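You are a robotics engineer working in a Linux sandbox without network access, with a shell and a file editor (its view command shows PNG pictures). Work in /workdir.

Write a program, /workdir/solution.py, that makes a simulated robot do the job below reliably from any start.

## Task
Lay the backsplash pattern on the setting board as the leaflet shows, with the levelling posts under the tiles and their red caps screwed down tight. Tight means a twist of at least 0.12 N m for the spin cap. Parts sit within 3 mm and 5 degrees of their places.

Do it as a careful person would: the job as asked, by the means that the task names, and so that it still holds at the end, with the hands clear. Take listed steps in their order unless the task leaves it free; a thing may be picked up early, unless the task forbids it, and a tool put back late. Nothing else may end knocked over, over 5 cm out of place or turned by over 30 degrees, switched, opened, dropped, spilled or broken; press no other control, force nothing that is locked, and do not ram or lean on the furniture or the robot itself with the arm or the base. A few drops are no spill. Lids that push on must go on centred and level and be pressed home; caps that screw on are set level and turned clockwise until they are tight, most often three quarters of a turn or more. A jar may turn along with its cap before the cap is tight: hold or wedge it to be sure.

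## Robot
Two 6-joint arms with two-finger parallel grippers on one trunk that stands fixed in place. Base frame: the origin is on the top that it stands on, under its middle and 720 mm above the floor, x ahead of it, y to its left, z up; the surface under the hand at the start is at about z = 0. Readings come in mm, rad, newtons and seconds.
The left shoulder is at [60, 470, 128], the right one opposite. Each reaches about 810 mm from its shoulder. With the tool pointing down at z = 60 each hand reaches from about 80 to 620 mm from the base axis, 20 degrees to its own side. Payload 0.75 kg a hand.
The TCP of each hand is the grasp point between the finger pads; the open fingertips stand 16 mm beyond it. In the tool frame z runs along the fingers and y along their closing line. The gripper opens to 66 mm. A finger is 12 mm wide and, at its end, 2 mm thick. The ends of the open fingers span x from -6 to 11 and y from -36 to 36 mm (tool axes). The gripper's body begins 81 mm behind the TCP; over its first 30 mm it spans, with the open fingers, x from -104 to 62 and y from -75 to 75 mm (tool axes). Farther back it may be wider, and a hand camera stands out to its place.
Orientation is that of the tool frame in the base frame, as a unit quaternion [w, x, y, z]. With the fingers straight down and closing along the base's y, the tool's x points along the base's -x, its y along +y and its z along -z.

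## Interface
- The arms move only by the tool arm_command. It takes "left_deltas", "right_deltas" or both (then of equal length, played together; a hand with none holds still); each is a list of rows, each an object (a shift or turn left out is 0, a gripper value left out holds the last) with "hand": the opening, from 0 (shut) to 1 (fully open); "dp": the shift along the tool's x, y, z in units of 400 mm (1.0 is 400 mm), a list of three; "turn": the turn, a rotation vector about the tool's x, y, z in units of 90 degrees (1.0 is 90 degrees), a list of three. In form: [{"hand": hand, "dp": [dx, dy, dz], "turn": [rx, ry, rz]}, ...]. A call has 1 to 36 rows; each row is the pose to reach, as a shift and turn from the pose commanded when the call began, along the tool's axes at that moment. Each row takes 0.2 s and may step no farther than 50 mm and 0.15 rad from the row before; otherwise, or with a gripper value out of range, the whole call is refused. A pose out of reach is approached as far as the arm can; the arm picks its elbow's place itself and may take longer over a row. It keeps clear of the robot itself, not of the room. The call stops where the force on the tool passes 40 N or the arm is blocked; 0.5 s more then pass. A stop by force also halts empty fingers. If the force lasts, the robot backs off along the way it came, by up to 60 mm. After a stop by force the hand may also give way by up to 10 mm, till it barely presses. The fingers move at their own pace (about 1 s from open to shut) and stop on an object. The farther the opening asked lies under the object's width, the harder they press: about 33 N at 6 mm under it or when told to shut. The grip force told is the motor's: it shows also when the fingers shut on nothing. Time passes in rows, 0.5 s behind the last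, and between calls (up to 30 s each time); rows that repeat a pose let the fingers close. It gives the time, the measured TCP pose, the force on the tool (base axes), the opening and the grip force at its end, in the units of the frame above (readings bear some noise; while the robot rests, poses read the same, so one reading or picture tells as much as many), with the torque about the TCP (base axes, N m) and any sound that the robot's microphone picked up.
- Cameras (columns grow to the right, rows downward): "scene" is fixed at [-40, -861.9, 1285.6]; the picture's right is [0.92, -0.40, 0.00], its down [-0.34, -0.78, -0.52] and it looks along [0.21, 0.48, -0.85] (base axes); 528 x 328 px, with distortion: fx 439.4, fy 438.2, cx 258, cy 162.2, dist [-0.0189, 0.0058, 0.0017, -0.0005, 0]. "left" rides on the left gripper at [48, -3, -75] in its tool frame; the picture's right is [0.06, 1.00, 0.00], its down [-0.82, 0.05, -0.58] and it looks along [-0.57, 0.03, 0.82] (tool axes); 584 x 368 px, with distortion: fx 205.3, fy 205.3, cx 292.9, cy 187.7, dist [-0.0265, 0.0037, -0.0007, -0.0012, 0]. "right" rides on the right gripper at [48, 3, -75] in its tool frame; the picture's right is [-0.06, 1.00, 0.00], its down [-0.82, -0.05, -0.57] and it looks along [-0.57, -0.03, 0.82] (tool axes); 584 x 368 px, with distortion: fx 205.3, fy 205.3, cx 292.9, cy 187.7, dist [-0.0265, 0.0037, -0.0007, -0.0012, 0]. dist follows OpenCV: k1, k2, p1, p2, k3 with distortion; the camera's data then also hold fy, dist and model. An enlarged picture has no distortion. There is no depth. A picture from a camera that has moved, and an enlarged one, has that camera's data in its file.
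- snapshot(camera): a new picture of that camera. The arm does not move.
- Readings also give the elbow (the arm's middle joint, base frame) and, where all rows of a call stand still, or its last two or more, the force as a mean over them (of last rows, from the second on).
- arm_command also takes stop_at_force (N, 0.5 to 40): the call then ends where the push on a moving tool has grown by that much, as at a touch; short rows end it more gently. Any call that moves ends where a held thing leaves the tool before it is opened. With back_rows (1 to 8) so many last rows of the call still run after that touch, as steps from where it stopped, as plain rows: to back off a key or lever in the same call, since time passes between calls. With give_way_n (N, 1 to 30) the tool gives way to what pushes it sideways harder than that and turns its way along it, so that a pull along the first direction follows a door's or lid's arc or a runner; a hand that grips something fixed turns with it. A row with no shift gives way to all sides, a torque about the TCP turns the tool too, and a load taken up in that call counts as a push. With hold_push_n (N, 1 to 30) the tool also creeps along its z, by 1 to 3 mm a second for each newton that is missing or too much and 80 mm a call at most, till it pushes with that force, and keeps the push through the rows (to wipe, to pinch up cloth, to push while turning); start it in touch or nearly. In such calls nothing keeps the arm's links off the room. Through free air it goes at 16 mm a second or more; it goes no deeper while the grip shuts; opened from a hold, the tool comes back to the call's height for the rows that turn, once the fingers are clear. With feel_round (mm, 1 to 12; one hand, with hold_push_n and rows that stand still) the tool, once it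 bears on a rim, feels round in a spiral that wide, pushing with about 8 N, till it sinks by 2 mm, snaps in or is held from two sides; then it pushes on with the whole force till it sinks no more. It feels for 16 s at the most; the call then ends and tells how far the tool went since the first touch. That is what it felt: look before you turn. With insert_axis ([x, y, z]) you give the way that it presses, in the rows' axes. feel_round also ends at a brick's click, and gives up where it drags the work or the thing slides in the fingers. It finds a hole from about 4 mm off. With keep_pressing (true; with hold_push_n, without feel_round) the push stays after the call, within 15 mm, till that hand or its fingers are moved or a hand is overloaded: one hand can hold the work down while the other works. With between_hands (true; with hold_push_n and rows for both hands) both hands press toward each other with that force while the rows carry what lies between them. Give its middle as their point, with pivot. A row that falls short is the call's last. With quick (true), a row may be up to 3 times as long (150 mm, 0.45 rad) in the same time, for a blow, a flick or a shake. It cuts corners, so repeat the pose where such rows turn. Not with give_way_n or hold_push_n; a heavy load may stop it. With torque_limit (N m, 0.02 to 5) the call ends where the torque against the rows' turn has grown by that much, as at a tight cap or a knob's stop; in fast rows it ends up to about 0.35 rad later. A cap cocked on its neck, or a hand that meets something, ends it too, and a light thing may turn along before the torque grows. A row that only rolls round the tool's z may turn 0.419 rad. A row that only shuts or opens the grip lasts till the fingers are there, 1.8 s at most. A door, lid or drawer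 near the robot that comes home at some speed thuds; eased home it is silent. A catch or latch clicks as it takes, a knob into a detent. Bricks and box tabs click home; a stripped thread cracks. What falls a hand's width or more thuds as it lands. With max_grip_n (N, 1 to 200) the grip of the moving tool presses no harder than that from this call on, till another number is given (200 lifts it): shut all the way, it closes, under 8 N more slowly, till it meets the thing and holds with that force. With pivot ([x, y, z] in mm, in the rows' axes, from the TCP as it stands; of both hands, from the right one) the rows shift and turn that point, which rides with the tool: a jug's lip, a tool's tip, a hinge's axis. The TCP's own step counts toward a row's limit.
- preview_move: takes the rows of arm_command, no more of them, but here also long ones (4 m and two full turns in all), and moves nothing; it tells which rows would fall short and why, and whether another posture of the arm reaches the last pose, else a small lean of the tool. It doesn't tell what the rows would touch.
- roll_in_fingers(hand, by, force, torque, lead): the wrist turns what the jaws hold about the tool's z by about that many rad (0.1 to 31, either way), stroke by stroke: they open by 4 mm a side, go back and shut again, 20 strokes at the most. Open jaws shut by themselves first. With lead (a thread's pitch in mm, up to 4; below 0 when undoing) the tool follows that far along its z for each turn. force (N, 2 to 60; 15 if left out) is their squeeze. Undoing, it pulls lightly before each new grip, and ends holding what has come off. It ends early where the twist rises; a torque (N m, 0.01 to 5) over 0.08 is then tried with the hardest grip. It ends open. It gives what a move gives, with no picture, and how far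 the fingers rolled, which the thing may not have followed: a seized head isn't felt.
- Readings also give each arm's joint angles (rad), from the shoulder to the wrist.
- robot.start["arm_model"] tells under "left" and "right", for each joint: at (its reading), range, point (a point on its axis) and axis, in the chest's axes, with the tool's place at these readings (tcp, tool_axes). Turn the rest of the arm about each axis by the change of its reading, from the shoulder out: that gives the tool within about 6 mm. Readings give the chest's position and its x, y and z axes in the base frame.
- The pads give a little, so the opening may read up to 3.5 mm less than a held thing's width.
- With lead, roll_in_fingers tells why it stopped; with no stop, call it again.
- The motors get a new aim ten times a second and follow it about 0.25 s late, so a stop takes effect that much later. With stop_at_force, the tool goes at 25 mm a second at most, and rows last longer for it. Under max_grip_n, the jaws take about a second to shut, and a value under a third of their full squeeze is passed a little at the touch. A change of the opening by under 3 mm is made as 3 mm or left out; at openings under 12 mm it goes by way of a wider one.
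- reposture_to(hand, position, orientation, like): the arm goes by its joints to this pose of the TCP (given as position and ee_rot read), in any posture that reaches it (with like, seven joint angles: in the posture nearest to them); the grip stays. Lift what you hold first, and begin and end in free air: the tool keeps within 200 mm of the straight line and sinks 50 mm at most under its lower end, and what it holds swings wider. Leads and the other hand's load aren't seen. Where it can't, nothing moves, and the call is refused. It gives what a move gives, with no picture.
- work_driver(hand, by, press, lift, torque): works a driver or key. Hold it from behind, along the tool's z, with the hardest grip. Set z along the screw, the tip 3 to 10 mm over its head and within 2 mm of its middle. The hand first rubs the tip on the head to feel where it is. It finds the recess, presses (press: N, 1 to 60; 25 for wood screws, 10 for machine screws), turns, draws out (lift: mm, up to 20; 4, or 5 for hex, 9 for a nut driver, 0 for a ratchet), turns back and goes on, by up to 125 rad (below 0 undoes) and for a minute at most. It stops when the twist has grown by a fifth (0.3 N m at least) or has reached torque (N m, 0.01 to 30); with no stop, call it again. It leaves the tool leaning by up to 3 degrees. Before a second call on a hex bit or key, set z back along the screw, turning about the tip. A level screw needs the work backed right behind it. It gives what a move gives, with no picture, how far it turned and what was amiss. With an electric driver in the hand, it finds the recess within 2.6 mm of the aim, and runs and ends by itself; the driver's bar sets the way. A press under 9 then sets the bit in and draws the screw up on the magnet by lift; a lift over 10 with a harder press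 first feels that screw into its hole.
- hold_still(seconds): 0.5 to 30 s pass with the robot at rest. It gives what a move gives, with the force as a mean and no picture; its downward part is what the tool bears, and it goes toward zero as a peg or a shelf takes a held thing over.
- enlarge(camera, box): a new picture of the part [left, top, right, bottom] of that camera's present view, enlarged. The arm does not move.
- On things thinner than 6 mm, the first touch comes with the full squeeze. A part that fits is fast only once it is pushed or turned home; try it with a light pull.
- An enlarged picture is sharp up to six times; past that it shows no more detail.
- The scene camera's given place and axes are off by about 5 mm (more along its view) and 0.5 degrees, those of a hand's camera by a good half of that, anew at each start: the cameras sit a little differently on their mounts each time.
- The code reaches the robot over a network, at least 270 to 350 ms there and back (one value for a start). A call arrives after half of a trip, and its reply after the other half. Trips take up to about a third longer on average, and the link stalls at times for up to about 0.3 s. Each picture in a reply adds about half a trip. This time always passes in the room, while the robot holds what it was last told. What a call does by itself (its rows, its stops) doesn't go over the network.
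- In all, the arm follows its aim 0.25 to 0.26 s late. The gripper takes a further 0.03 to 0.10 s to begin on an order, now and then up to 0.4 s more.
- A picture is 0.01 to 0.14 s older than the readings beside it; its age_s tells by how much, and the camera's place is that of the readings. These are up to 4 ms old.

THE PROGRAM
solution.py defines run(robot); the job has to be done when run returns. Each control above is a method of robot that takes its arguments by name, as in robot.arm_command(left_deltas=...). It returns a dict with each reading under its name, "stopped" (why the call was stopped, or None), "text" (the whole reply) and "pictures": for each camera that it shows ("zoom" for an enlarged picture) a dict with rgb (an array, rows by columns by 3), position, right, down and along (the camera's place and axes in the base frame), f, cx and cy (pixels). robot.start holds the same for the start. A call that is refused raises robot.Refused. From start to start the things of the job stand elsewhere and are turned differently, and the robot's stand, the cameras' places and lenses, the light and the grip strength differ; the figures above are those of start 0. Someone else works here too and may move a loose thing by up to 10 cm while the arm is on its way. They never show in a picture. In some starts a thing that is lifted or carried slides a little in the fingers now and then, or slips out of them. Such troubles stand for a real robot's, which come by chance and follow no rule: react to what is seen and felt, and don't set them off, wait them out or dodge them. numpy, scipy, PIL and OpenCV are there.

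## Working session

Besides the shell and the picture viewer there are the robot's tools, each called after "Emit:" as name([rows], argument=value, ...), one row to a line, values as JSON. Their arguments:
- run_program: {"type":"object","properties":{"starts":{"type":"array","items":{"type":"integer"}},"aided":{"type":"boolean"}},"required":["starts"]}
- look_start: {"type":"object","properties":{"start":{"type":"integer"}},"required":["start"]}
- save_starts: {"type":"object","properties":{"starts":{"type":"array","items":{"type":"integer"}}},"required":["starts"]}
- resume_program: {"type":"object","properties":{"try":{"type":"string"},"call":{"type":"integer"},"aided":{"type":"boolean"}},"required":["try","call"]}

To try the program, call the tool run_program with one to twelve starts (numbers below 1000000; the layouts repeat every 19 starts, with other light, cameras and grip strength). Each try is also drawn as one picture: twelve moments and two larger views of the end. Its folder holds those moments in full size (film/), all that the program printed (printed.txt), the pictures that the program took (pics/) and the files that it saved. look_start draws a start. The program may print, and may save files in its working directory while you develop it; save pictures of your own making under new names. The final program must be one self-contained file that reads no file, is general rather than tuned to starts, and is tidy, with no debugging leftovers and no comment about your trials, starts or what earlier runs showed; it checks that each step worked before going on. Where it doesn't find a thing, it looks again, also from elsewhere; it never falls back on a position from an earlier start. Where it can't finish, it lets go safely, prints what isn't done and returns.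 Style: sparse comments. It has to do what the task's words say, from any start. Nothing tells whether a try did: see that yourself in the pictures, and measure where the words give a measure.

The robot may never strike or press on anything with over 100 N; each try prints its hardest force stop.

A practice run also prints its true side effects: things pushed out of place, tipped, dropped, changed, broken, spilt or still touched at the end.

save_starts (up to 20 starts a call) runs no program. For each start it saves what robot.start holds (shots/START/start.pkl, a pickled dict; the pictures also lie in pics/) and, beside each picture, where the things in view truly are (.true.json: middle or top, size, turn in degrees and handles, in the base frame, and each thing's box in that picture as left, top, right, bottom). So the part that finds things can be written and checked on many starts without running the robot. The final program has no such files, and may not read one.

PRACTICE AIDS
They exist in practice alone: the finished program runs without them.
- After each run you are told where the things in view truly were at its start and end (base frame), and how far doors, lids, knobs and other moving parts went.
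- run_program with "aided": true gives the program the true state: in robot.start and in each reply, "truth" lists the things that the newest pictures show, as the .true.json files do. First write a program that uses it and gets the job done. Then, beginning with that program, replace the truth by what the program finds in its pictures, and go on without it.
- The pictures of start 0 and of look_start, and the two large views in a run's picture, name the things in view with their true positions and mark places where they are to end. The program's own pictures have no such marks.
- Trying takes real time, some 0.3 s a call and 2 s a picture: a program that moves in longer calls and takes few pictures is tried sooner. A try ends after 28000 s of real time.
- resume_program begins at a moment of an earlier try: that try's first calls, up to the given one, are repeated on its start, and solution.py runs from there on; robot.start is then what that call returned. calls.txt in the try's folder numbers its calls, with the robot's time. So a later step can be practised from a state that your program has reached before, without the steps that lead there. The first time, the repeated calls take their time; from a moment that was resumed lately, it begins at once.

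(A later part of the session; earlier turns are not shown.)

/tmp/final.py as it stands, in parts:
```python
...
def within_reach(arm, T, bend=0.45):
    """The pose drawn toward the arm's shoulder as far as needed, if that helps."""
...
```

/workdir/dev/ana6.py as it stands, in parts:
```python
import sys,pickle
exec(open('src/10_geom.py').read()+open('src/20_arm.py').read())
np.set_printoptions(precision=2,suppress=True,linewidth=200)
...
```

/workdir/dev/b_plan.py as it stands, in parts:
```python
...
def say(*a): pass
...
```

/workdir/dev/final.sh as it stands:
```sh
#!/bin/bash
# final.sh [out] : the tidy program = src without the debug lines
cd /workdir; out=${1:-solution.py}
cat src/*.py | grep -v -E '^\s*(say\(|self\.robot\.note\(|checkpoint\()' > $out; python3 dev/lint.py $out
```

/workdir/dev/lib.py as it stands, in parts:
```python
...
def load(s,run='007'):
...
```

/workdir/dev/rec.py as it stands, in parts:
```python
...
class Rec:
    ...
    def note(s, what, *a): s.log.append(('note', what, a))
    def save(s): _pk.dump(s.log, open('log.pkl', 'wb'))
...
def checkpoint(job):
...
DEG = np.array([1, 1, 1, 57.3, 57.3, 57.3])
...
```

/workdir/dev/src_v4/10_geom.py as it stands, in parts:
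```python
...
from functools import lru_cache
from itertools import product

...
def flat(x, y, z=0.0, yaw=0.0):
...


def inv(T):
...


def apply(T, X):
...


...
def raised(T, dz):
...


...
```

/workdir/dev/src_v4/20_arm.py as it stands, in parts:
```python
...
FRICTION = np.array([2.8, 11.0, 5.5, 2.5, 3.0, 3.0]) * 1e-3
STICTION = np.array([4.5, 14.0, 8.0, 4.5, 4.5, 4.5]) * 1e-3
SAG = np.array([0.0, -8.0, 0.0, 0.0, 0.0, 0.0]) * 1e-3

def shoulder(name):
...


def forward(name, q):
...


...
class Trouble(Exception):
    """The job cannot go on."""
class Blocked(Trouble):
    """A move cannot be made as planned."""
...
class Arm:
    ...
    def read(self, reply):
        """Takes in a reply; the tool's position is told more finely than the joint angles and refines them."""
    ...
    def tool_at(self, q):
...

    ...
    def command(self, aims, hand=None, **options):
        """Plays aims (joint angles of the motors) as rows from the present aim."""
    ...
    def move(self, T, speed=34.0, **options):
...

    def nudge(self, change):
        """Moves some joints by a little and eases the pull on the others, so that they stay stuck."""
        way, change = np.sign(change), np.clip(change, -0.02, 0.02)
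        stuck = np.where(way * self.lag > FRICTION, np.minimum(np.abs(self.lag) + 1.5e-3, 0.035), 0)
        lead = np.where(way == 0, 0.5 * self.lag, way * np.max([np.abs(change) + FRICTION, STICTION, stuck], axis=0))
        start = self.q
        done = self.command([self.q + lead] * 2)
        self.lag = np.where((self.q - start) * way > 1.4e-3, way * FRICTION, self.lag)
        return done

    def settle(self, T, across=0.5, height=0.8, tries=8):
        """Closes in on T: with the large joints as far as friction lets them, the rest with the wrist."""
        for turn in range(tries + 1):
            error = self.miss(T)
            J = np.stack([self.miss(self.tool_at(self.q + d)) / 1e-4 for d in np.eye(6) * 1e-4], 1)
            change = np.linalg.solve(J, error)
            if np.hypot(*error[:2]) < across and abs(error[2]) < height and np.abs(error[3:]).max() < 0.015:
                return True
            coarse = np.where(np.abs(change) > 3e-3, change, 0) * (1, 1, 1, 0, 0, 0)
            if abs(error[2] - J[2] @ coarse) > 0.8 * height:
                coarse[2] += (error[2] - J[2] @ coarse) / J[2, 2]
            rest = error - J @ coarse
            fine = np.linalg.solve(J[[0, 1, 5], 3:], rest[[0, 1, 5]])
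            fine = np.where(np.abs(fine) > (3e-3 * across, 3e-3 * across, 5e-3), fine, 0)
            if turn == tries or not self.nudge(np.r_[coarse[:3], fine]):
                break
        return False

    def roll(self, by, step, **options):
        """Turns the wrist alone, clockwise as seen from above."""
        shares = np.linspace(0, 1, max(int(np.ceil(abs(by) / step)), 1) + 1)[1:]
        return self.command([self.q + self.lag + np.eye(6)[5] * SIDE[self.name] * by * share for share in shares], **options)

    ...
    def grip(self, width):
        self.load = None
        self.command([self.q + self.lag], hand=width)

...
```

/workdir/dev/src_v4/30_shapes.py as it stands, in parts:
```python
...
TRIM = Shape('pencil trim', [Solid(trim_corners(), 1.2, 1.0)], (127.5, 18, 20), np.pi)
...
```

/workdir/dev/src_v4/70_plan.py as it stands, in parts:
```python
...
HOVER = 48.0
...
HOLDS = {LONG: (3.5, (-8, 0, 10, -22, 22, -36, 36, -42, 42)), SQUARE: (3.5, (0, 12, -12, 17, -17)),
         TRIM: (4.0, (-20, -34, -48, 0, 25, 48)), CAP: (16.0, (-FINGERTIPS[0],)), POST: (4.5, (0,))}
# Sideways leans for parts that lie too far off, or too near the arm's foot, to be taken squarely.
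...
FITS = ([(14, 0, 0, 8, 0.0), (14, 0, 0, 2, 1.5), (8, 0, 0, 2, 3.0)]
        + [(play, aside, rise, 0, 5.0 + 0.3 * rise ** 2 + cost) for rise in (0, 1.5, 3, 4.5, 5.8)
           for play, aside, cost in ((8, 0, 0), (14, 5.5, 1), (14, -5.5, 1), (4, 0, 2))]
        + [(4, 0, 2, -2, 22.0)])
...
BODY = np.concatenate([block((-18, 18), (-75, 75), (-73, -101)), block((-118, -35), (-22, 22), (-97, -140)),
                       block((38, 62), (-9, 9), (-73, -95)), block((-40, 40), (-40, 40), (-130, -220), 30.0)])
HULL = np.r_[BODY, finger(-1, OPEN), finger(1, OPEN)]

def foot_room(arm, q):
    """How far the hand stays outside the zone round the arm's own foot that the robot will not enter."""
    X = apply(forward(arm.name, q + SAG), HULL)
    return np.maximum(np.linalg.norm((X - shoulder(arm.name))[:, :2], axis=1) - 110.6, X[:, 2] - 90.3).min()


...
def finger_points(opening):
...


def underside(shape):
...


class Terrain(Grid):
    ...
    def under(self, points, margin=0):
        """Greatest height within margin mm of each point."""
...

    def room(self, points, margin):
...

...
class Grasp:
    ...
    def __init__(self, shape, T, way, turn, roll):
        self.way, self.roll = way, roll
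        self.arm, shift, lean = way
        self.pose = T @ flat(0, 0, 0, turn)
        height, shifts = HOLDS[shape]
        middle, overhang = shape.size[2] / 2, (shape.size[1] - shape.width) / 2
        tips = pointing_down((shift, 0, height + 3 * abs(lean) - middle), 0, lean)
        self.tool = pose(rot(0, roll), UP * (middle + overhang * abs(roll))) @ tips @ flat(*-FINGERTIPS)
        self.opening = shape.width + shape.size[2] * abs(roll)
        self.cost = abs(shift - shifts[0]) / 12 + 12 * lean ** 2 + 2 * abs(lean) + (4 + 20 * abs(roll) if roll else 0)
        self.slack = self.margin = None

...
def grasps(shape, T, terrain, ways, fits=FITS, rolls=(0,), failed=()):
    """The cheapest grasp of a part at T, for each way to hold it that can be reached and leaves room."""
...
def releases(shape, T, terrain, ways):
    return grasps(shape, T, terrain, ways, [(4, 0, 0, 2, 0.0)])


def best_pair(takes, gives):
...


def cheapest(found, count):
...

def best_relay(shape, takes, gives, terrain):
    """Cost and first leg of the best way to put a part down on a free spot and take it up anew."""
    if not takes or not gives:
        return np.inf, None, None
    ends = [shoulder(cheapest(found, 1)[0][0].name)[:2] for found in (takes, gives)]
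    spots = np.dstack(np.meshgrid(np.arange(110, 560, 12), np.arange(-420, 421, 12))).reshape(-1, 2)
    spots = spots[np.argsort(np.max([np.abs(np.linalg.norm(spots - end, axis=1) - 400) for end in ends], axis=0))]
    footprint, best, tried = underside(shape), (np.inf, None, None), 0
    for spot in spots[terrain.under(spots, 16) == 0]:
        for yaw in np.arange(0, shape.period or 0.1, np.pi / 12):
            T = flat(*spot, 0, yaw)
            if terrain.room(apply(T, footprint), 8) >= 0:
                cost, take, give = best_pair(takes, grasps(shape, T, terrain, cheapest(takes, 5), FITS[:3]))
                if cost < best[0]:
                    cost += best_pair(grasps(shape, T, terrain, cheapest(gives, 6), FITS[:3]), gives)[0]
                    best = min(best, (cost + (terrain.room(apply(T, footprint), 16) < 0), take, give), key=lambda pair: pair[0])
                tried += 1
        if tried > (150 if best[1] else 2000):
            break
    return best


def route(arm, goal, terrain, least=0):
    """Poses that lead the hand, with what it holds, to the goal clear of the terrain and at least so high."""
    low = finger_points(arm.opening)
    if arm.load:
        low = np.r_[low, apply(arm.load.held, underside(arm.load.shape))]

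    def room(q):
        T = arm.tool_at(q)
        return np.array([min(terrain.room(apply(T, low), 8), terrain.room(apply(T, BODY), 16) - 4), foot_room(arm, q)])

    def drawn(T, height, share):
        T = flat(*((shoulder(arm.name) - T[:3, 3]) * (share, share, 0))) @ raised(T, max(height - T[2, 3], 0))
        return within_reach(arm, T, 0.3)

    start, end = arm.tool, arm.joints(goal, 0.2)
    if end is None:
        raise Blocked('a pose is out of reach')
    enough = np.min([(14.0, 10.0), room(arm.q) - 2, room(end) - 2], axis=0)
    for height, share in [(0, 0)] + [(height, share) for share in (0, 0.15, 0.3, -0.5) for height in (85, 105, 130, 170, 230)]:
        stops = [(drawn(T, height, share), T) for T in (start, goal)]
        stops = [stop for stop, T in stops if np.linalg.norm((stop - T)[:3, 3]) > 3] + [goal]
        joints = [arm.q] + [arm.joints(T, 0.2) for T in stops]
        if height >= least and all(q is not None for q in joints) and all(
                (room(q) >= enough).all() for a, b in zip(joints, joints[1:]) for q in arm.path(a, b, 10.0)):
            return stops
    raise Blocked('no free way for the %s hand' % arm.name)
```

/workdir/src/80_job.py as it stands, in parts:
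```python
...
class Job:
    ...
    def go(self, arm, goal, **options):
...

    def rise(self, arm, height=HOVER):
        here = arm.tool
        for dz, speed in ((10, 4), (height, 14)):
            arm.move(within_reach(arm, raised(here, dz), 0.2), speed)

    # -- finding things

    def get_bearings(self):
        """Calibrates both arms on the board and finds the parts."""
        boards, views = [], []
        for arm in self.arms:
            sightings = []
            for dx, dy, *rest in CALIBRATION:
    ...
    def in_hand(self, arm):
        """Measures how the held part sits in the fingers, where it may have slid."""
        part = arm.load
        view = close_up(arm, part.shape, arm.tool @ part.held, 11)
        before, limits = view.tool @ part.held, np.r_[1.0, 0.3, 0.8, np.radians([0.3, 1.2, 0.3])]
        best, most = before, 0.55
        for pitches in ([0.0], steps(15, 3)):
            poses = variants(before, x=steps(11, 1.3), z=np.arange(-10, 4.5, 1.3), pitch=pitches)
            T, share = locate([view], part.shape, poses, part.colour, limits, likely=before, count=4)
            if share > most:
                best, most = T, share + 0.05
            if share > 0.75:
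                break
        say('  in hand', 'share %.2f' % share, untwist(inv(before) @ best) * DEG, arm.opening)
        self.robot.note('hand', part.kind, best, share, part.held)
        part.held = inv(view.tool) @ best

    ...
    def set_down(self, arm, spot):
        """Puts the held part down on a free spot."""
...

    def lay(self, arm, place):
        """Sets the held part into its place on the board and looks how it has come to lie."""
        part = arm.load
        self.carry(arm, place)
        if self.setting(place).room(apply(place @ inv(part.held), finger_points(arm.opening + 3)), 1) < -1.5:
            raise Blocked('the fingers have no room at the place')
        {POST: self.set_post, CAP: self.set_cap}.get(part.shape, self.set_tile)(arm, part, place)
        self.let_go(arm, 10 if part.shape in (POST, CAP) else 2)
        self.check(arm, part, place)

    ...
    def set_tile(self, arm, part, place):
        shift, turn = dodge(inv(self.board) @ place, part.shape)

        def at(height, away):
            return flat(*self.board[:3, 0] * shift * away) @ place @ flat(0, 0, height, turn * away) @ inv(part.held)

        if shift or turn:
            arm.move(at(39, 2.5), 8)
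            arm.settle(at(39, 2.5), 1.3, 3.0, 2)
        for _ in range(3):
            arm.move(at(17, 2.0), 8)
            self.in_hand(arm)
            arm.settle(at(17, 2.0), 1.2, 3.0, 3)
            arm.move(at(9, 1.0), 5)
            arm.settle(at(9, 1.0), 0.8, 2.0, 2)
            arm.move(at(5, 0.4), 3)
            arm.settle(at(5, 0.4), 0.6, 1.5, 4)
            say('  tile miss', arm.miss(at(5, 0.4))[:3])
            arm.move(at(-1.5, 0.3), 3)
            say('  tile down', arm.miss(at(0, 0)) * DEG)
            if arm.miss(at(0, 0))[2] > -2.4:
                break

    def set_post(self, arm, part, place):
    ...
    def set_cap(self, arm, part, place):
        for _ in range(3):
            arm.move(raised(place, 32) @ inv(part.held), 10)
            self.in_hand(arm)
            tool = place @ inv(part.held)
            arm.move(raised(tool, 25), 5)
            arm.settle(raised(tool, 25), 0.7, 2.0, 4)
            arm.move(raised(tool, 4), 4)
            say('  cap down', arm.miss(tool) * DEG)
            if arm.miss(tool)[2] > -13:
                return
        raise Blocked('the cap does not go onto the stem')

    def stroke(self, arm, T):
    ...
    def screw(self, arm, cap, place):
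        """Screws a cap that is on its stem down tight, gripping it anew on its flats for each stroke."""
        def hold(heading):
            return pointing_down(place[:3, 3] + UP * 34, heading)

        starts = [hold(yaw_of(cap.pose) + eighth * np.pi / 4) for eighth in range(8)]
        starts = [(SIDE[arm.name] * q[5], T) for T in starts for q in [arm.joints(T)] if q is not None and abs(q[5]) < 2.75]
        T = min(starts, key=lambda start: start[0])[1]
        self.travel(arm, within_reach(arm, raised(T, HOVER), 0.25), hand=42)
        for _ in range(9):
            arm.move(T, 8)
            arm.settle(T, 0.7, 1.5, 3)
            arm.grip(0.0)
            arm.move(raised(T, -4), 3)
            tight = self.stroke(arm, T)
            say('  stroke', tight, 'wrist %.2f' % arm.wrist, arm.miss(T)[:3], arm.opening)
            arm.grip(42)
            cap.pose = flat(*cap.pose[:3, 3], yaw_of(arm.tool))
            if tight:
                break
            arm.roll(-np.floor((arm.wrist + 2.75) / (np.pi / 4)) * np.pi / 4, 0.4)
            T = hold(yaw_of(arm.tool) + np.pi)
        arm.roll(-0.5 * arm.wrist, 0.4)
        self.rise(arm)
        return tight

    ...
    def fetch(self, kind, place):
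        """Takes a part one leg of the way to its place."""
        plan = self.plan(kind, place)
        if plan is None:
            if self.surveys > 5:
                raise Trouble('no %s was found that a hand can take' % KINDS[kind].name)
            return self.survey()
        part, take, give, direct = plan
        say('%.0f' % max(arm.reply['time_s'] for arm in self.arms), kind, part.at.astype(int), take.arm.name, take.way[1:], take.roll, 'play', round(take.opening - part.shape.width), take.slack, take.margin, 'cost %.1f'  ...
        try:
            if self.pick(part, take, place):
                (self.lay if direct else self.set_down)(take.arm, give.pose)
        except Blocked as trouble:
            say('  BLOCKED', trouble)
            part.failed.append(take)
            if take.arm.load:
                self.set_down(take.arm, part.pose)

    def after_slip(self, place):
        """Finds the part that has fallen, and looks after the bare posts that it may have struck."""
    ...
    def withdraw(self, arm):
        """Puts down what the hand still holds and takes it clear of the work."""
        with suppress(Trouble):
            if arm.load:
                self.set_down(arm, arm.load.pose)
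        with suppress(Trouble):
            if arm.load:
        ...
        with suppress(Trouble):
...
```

```bash
cd /workdir && python3 - <<'E'
import re
def sub(f,a,b,n=1):
    s=open(f).read(); assert s.count(a)==n,(f,a,s.count(a)); open(f,'w').write(s.replace(a,b))
A='src/20_arm.py'; P='src/70_plan.py'; J='src/80_job.py'
sub(A,"""SAG = np""","""STIFFNESS = np.array([43.0, 200.0, 180.0, 60.0, 30.0, 8.0]) * 1e3
SAG = np""")
sub(A,"""    def nudge(self, change):""","""    def jacobian(self):
        return np.stack([self.miss(self.tool_at(self.q + d)) / 1e-4 for d in np.eye(6) * 1e-4], 1)

    def nudge(self, change):""")
sub(A,"""            error = self.miss(T)
            J = np.stack([self.miss(self.tool_at(self.q + d)) / 1e-4 for d in np.eye(6) * 1e-4], 1)
""","""            error, J = self.miss(T), self.jacobian()
""")
sub(A,"""            if turn == tries or not self.nudge(np.r_[coarse[:3], fine]):
                break
        return False
""","""            if turn == tries or not (self.move(T, 4) if np.abs(change).max() > 0.035 else self.nudge(np.r_[coarse[:3], fine])):
                break
        return False

    def bear_down(self, force, depth):
        \"\"\"Sets the motors so that the tool still pushes down with that force when it has sunk by depth.\"\"\"
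        J = self.jacobian()
        way = np.linalg.solve(J, -depth * np.eye(6)[2])
        self.command([self.q + way + np.sign(way.round(3)) * FRICTION - J[2] * force / STIFFNESS] * 2)
""")
sub(A,"""        self.command([self.q + self.lag], hand=width)""","""        self.command([self.q + np.clip(self.lag, -STICTION, STICTION)], hand=width)""")

sub(P,"TRIM: (4.0, (-20, -34, -48, 0, 25, 48))","TRIM: (4.0, (-14, -34, -48, 0, 25, 48))")
sub(P,"""def foot_room(arm, q):
    \"\"\"How far the hand stays outside the zone round the arm's own foot that the robot will not enter.\"\"\"
    X = apply(forward(arm.name, q + SAG), HULL)
""","""def foot_room(arm, q, points=HULL):
    \"\"\"How far the hand stays outside the zone round the arm's own foot that the robot will not enter.\"\"\"
    X = apply(forward(arm.name, q + SAG), points)
""")
sub(P,"terrain.room(apply(T, BODY), 16) - 4), foot_room(arm, q)])","terrain.room(apply(T, BODY), 16) - 4), foot_room(arm, q, np.r_[HULL, low])])")
sub(P,"[(4, 0, 0, 2, 0.0)])","[(4, 0, 0, 4, 0.0), (4, 0, 0, 2, 1.5)])")
s=open(P).read(); i=s.index('def best_relay'); k=s.index('def route')
s=s[:i]+'''def free_spots(shape, terrain, rings, span):
    """Poses on the bare table with room for a part, those nearest to the rings (centre, radius) first."""
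    spots = np.dstack(np.meshgrid(np.arange(110, 560, 12), np.arange(-420, 421, 12))).reshape(-1, 2)
    spots = spots[np.argsort(np.max([np.abs(np.linalg.norm(spots - centre[:2], axis=1) - radius) for centre, radius in rings], axis=0))]
    poses = (flat(*spot, 0, yaw) for spot in spots[terrain.under(spots, 16) == 0] for yaw in np.arange(0, span, np.pi / 12))
    footprint = underside(shape)
    return (T for T in poses if terrain.room(apply(T, footprint), 8) >= 0)


def best_relay(shape, takes, gives, terrain):
    """Cost and first leg of the best way to put a part down on a free spot and take it up anew."""
    best = np.inf, None, None
    rings = [(shoulder(way[0].name), 400) for found in (takes, gives) for way in cheapest(found, 1)]
    for tried, T in enumerate(free_spots(shape, terrain, rings, shape.period or 0.1) if len(rings) == 2 else ()):
        cost, take, give = best_pair(takes, grasps(shape, T, terrain, cheapest(takes, 5), FITS[:3]))
        if cost < best[0]:
            cost += best_pair(grasps(shape, T, terrain, cheapest(gives, 6), FITS[:3]), gives)[0]
            best = min(best, (cost + (terrain.room(apply(T, underside(shape)), 16) < 0), take, give), key=lambda pair: pair[0])
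        if tried > (150 if best[1] else 2000):
            break
    return best


'''+s[k:]
s=s.replace("""        self.way, self.roll = way, roll
        self.arm, shift, lean = way
""","""        self.arm, shift, lean = way
        self.pose, self.roll = T @ flat(0, 0, 0, turn), roll
""").replace("""        self.pose = T @ flat(0, 0, 0, turn)
        height""","        height")
open(P,'w').write(s)

sub(J,"take.way[1:], take.roll","take.tool[:3, 3].round(), 'lean %.2f' % np.arcsin(take.tool[0, 2]), take.roll")
sub(J,"""    def rise(self, arm, height=HOVER):
        here = arm.tool
        for dz, speed in ((10, 4), (height, 14)):
            arm.move(within_reach(arm, raised(here, dz), 0.2), speed)
""","""    def rise(self, arm, height=HOVER):
        \"\"\"Lifts the hand; a held part is first drawn out from beside the arm's foot.\"\"\"
        here = arm.tool
        arm.move(within_reach(arm, raised(here, 10), 0.2), 4)
        if arm.load:
            spokes = (apply(here @ arm.load.held, underside(arm.load.shape)) - shoulder(arm.name)) * (1, 1, 0)
            spoke = min(spokes, key=np.linalg.norm)
            if np.linalg.norm(spoke) < 122:
                here = flat(*spoke * (126 / np.linalg.norm(spoke) - 1)) @ here
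                arm.move(raised(here, 22), 5)
        arm.move(within_reach(arm, raised(here, height), 0.2), 14)
""")
sub(J,"""    def lay(self, arm, place):""","""    def put_aside(self, arm):
        \"\"\"Puts the held part down on the table nearby, as it cannot be taken where it should go.\"\"\"
        part, terrain = arm.load, self.terrain()

        def handy(spot):
            tool = spot @ inv(part.held)
            joints = [arm.joints(raised(tool, height), 0.45) for height in (0, HOVER)]
            hand = apply(raised(tool, 5), np.r_[BODY, finger_points(arm.opening + 14)])
            return all(q is not None and foot_room(arm, q) > 20 for q in joints) and terrain.room(hand, 8) > 0

        spots = free_spots(part.shape, terrain, [(shoulder(arm.name), 380), (arm.tool[:3, 3], 0)], 2 * np.pi)
        for spot in islice(filter(handy, spots), 0, 40, 10):
            with suppress(Blocked):
                return self.set_down(arm, spot) if arm.load else None
        raise Trouble('no room was found to put a %s down' % part.shape.name)

    def lay(self, arm, place):""")
sub('src/10_geom.py',"import product","import islice, product")
sub(J,"""            arm.move(at(-1.5, 0.3), 3)
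            say('  tile down', arm.miss(at(0, 0)) * DEG)
            if arm.miss(at(0, 0))[2] > -2.4:
                break
""","""            for depth in (4, 8.5):
                arm.move(at(-depth, 0.3), 3)
                miss = arm.miss(at(0, 0.3))
                if miss[2] < depth - 2:
                    break
            say('  tile down', miss * DEG)
            if miss[2] > -2.4 and np.hypot(*miss[:2]) < 1.9:
                break
""")
sub(J,"""            arm.move(raised(tool, 25), 5)
            arm.settle(raised(tool, 25), 0.7, 2.0, 4)
            arm.move(raised(tool, 4), 4)
            say('  cap down', arm.miss(tool) * DEG)
            if arm.miss(tool)[2] > -13:
                return
        raise Blocked('the cap does not go onto the stem')
""","""            for height in (25, 13, 13):
                arm.move(raised(tool, height), 5)
                arm.settle(raised(tool, height), 0.6, 2.0, 4)
                arm.move(raised(tool, 2), 4)
                say('  cap down', arm.miss(tool) * DEG)
                if arm.miss(tool)[2] > -7:
                    return
                if arm.miss(tool)[2] < -13:
                    break
        if arm.miss(tool)[2] < -13:
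            raise Blocked('the cap does not go onto the stem')
""")
sub(J,"            arm.move(raised(T, -4), 3)\n","            arm.bear_down(6.0, 2.5)\n")
sub(J,"""            if take.arm.load:
                self.set_down(take.arm, part.pose)
""","""            if take.arm.load:
                self.put_aside(take.arm)
""")
sub(J,"                self.set_down(arm, arm.load.pose)\n","                self.put_aside(arm)\n")
E
dev/final.sh /tmp/final.py; python3 dev/b_plan.py 2 12 16 11 | cut -c1-400; grep -n "way\b" dev/b_plan.py | head -3
```

```text
unused local at path 201
unused local angles turned 340
unused local x trim_corners 370
unused local radius trim_corners 370
unused local arc trim_corners 370
unused local here slopes 484
unused local board errors 711
unused local masks fit_part 751
unused local x rib_solids 839
unused local near find_parts 995
unused local drawn route 1207
unused local merit views_round 1401
unused local view merit 1413
unused local blockers inspect 1455
unused local limits inspect 1455
unused local trouble fetch 1706
unused globals {'run'}
attrs never read set()
attrs never set set()
33:            if take.cost>5 or not direct or time.time()-t>8: out.append(f'{kind}{part.at.astype(int).tolist()} {take.arm.name[0]} {take.way[1:]} r{take.roll} c{take.cost:.1f} room{foot_room(take.arm,take.arm.joints(take.pose@take.tool)):.0f} {"" if direct else "relay"} {time.time()-t:.0f}s')Traceback (most recent call last):
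  File "/workdir/dev/b_plan.py", line 39, in <module>
    j=make(s); n=len(j.loose); print(s,n,'|'.join(simulate(j)),flush=True)
                                                  ~~~~~~~~^^^
  File "/workdir/dev/b_plan.py", line 33, in simulate
    if take.cost>5 or not direct or time.time()-t>8: out.append(f'{kind}{part.at.astype(int).tolist()} {take.arm.name[0]} {take.way[1:]} r{take.roll} c{take.cost:.1f} room{foot_room(take.arm,take.arm.joints(take.pose@take.tool)):.0f} {"" if direct else "relay"} {time.time()-t:.0f}s')
                                                                                                                           ^^^^^^^^
AttributeError: 'Grasp' object has no attribute 'way'
```

```bash
cd /workdir && cat > dev/ed.py <<'E'
def sub(f,a,b,n=1):
    s=open(f).read(); assert s.count(a)==n,(f,a,s.count(a)); open(f,'w').write(s.replace(a,b))
A='src/20_arm.py'; P='src/70_plan.py'; J='src/80_job.py'; S='src/60_survey.py'; R='src/55_parts.py'; H='src/30_shapes.py'; V='src/40_view.py'
E
python3 - <<'E'
exec(open('dev/ed.py').read())
sub(A,"""        self.command([self.q + np.clip(self.lag, -STICTION, STICTION)], hand=width)""","""        self.command([self.q + self.lag], hand=width)""")
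sub(A,"""    def roll(self, by""","""    def ease(self):
        self.command([self.q + np.clip(self.lag, -FRICTION / 2, FRICTION / 2)])

    def roll(self, by""")
sub(J,"""        part = arm.load
        part.pose = arm.tool @ part.held
        self.loose.append(part)
""","""        part = arm.load
        arm.ease()
        part.pose = arm.tool @ part.held
        self.loose.append(part)
""")
sub(J,"            arm.grip(42)\n","            arm.ease()\n            arm.grip(42)\n")
sub('dev/b_plan.py',"{take.way[1:]}","{take.tool[:3,3].round()}")
E
python3 dev/b_plan.py 2 12 16 11 | cut -c1-400
cat > dev/p11.py <<'E'
# sabotage: lay trims (and tiles) off their places, with different holds
import random
def _probe(robot):
    job = Job(robot); job.get_bearings(); checkpoint(job)
    rng = random.Random(int(abs(robot.start['right_position'][0]) * 1000))
    real_set = Job.set_tile
    for number, cycles in ((3, 4), (4, 4)):
        place = job.place(number)
        for c in range(cycles):
            shift = rng.choice([-20, -14, -14, -9]); off = rng.choice([-3.6, -2.6, 2.6, 3.6]) if c % 2 == 0 else 0.0
            HOLDS[TRIM] = (4.0, (shift, -34, -48, 0, 25, 48))
            def fake(self, arm, part, place, off=off):
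                if not off: return real_set(self, arm, part, place)
                T = place @ flat(0, off, 0, rng.choice([0, 0, 0.02, -0.02]))
                arm.move(raised(T, 17) @ inv(part.held), 8); self.in_hand(arm)
                arm.move(raised(T, 6) @ inv(part.held), 5); arm.settle(raised(T, 6) @ inv(part.held), 0.6, 1.5, 4); arm.move(raised(T, 1) @ inv(part.held), 3)
            Job.set_tile = fake
            say('CYCLE', number, c, shift, off); robot.note('cycle', number, c, shift, off)
            try: job.fetch('trim', place)
            except Slipped: job.after_slip(place)
        part = next((p for p in job.loose if p.kind == 'trim' and np.linalg.norm(p.at - place[:2, 3]) < 10), None)
        if part: job.loose.remove(part); job.laid[number] = part
    for arm in job.arms: job.withdraw(arm)
def run(robot):
    robot = Rec(robot)
    try: _probe(robot)
    except Exception: say(_tb.format_exc())
    finally: robot.save(); print('real', round(_tm.time() - robot.t0))
E
dev/mk.sh dev/p11.py
```

```text
2 17 post[440, 243] l [ 3.  0. 20.] r0 c0.0 room279 relay 1s|post[563, 226] l [ 3.  0. 20.] r0 c0.4 room373 relay 1s|trim[506, 151] l [-11.   0.  20.] r0 c0.1 room361 relay 1s|green[186, -349] r [-2.  0. 19.] r0 c5.1 room9  2s|white[104, 329] l [-49.  -2.  23.] r0.12 c28.1 room8 relay 1s|green[272, 374] l [-5.  0. 20.] r0 c0.2 room48 relay 1s|orange[429, 324] l [ 3.  0. 20.] r0 c0.0 room233 relay 
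12 17 post[524, 103] l [ 3. -0. 22.] r0.15 c7.6 room395 relay 1s|blue[247, -297] r [ 3.  0. 20.] r0 c0.0 room80 relay 2s|white[357, -389] r [-5.  0. 20.] r0 c0.1 room116 relay 2s|white[159, -337] r [-23.   0.  20.] r0 c2.9 room19 relay 1s|cap[485, 14] l [-4.  0. 33.] r0 c2.3 room420 relay 4s
16 16 blue[535, -414] r [ 3.  0. 20.] r0 c0.0 room311 relay 2s|orange[616, 266] l [ 5.  0. 19.] r0 c1.5 room349 relay 2s|cap[392, -470] r [ 0.  0. 32.] r0 c0.0 room159 relay 4s|cap:none
11 17 blue[294, -398] r [ 3.  0. 20.] r0 c0.0 room80 relay 2s|white[195, -414] r [-49.   0.  20.] r0 c11.7 room10 relay 1s
```

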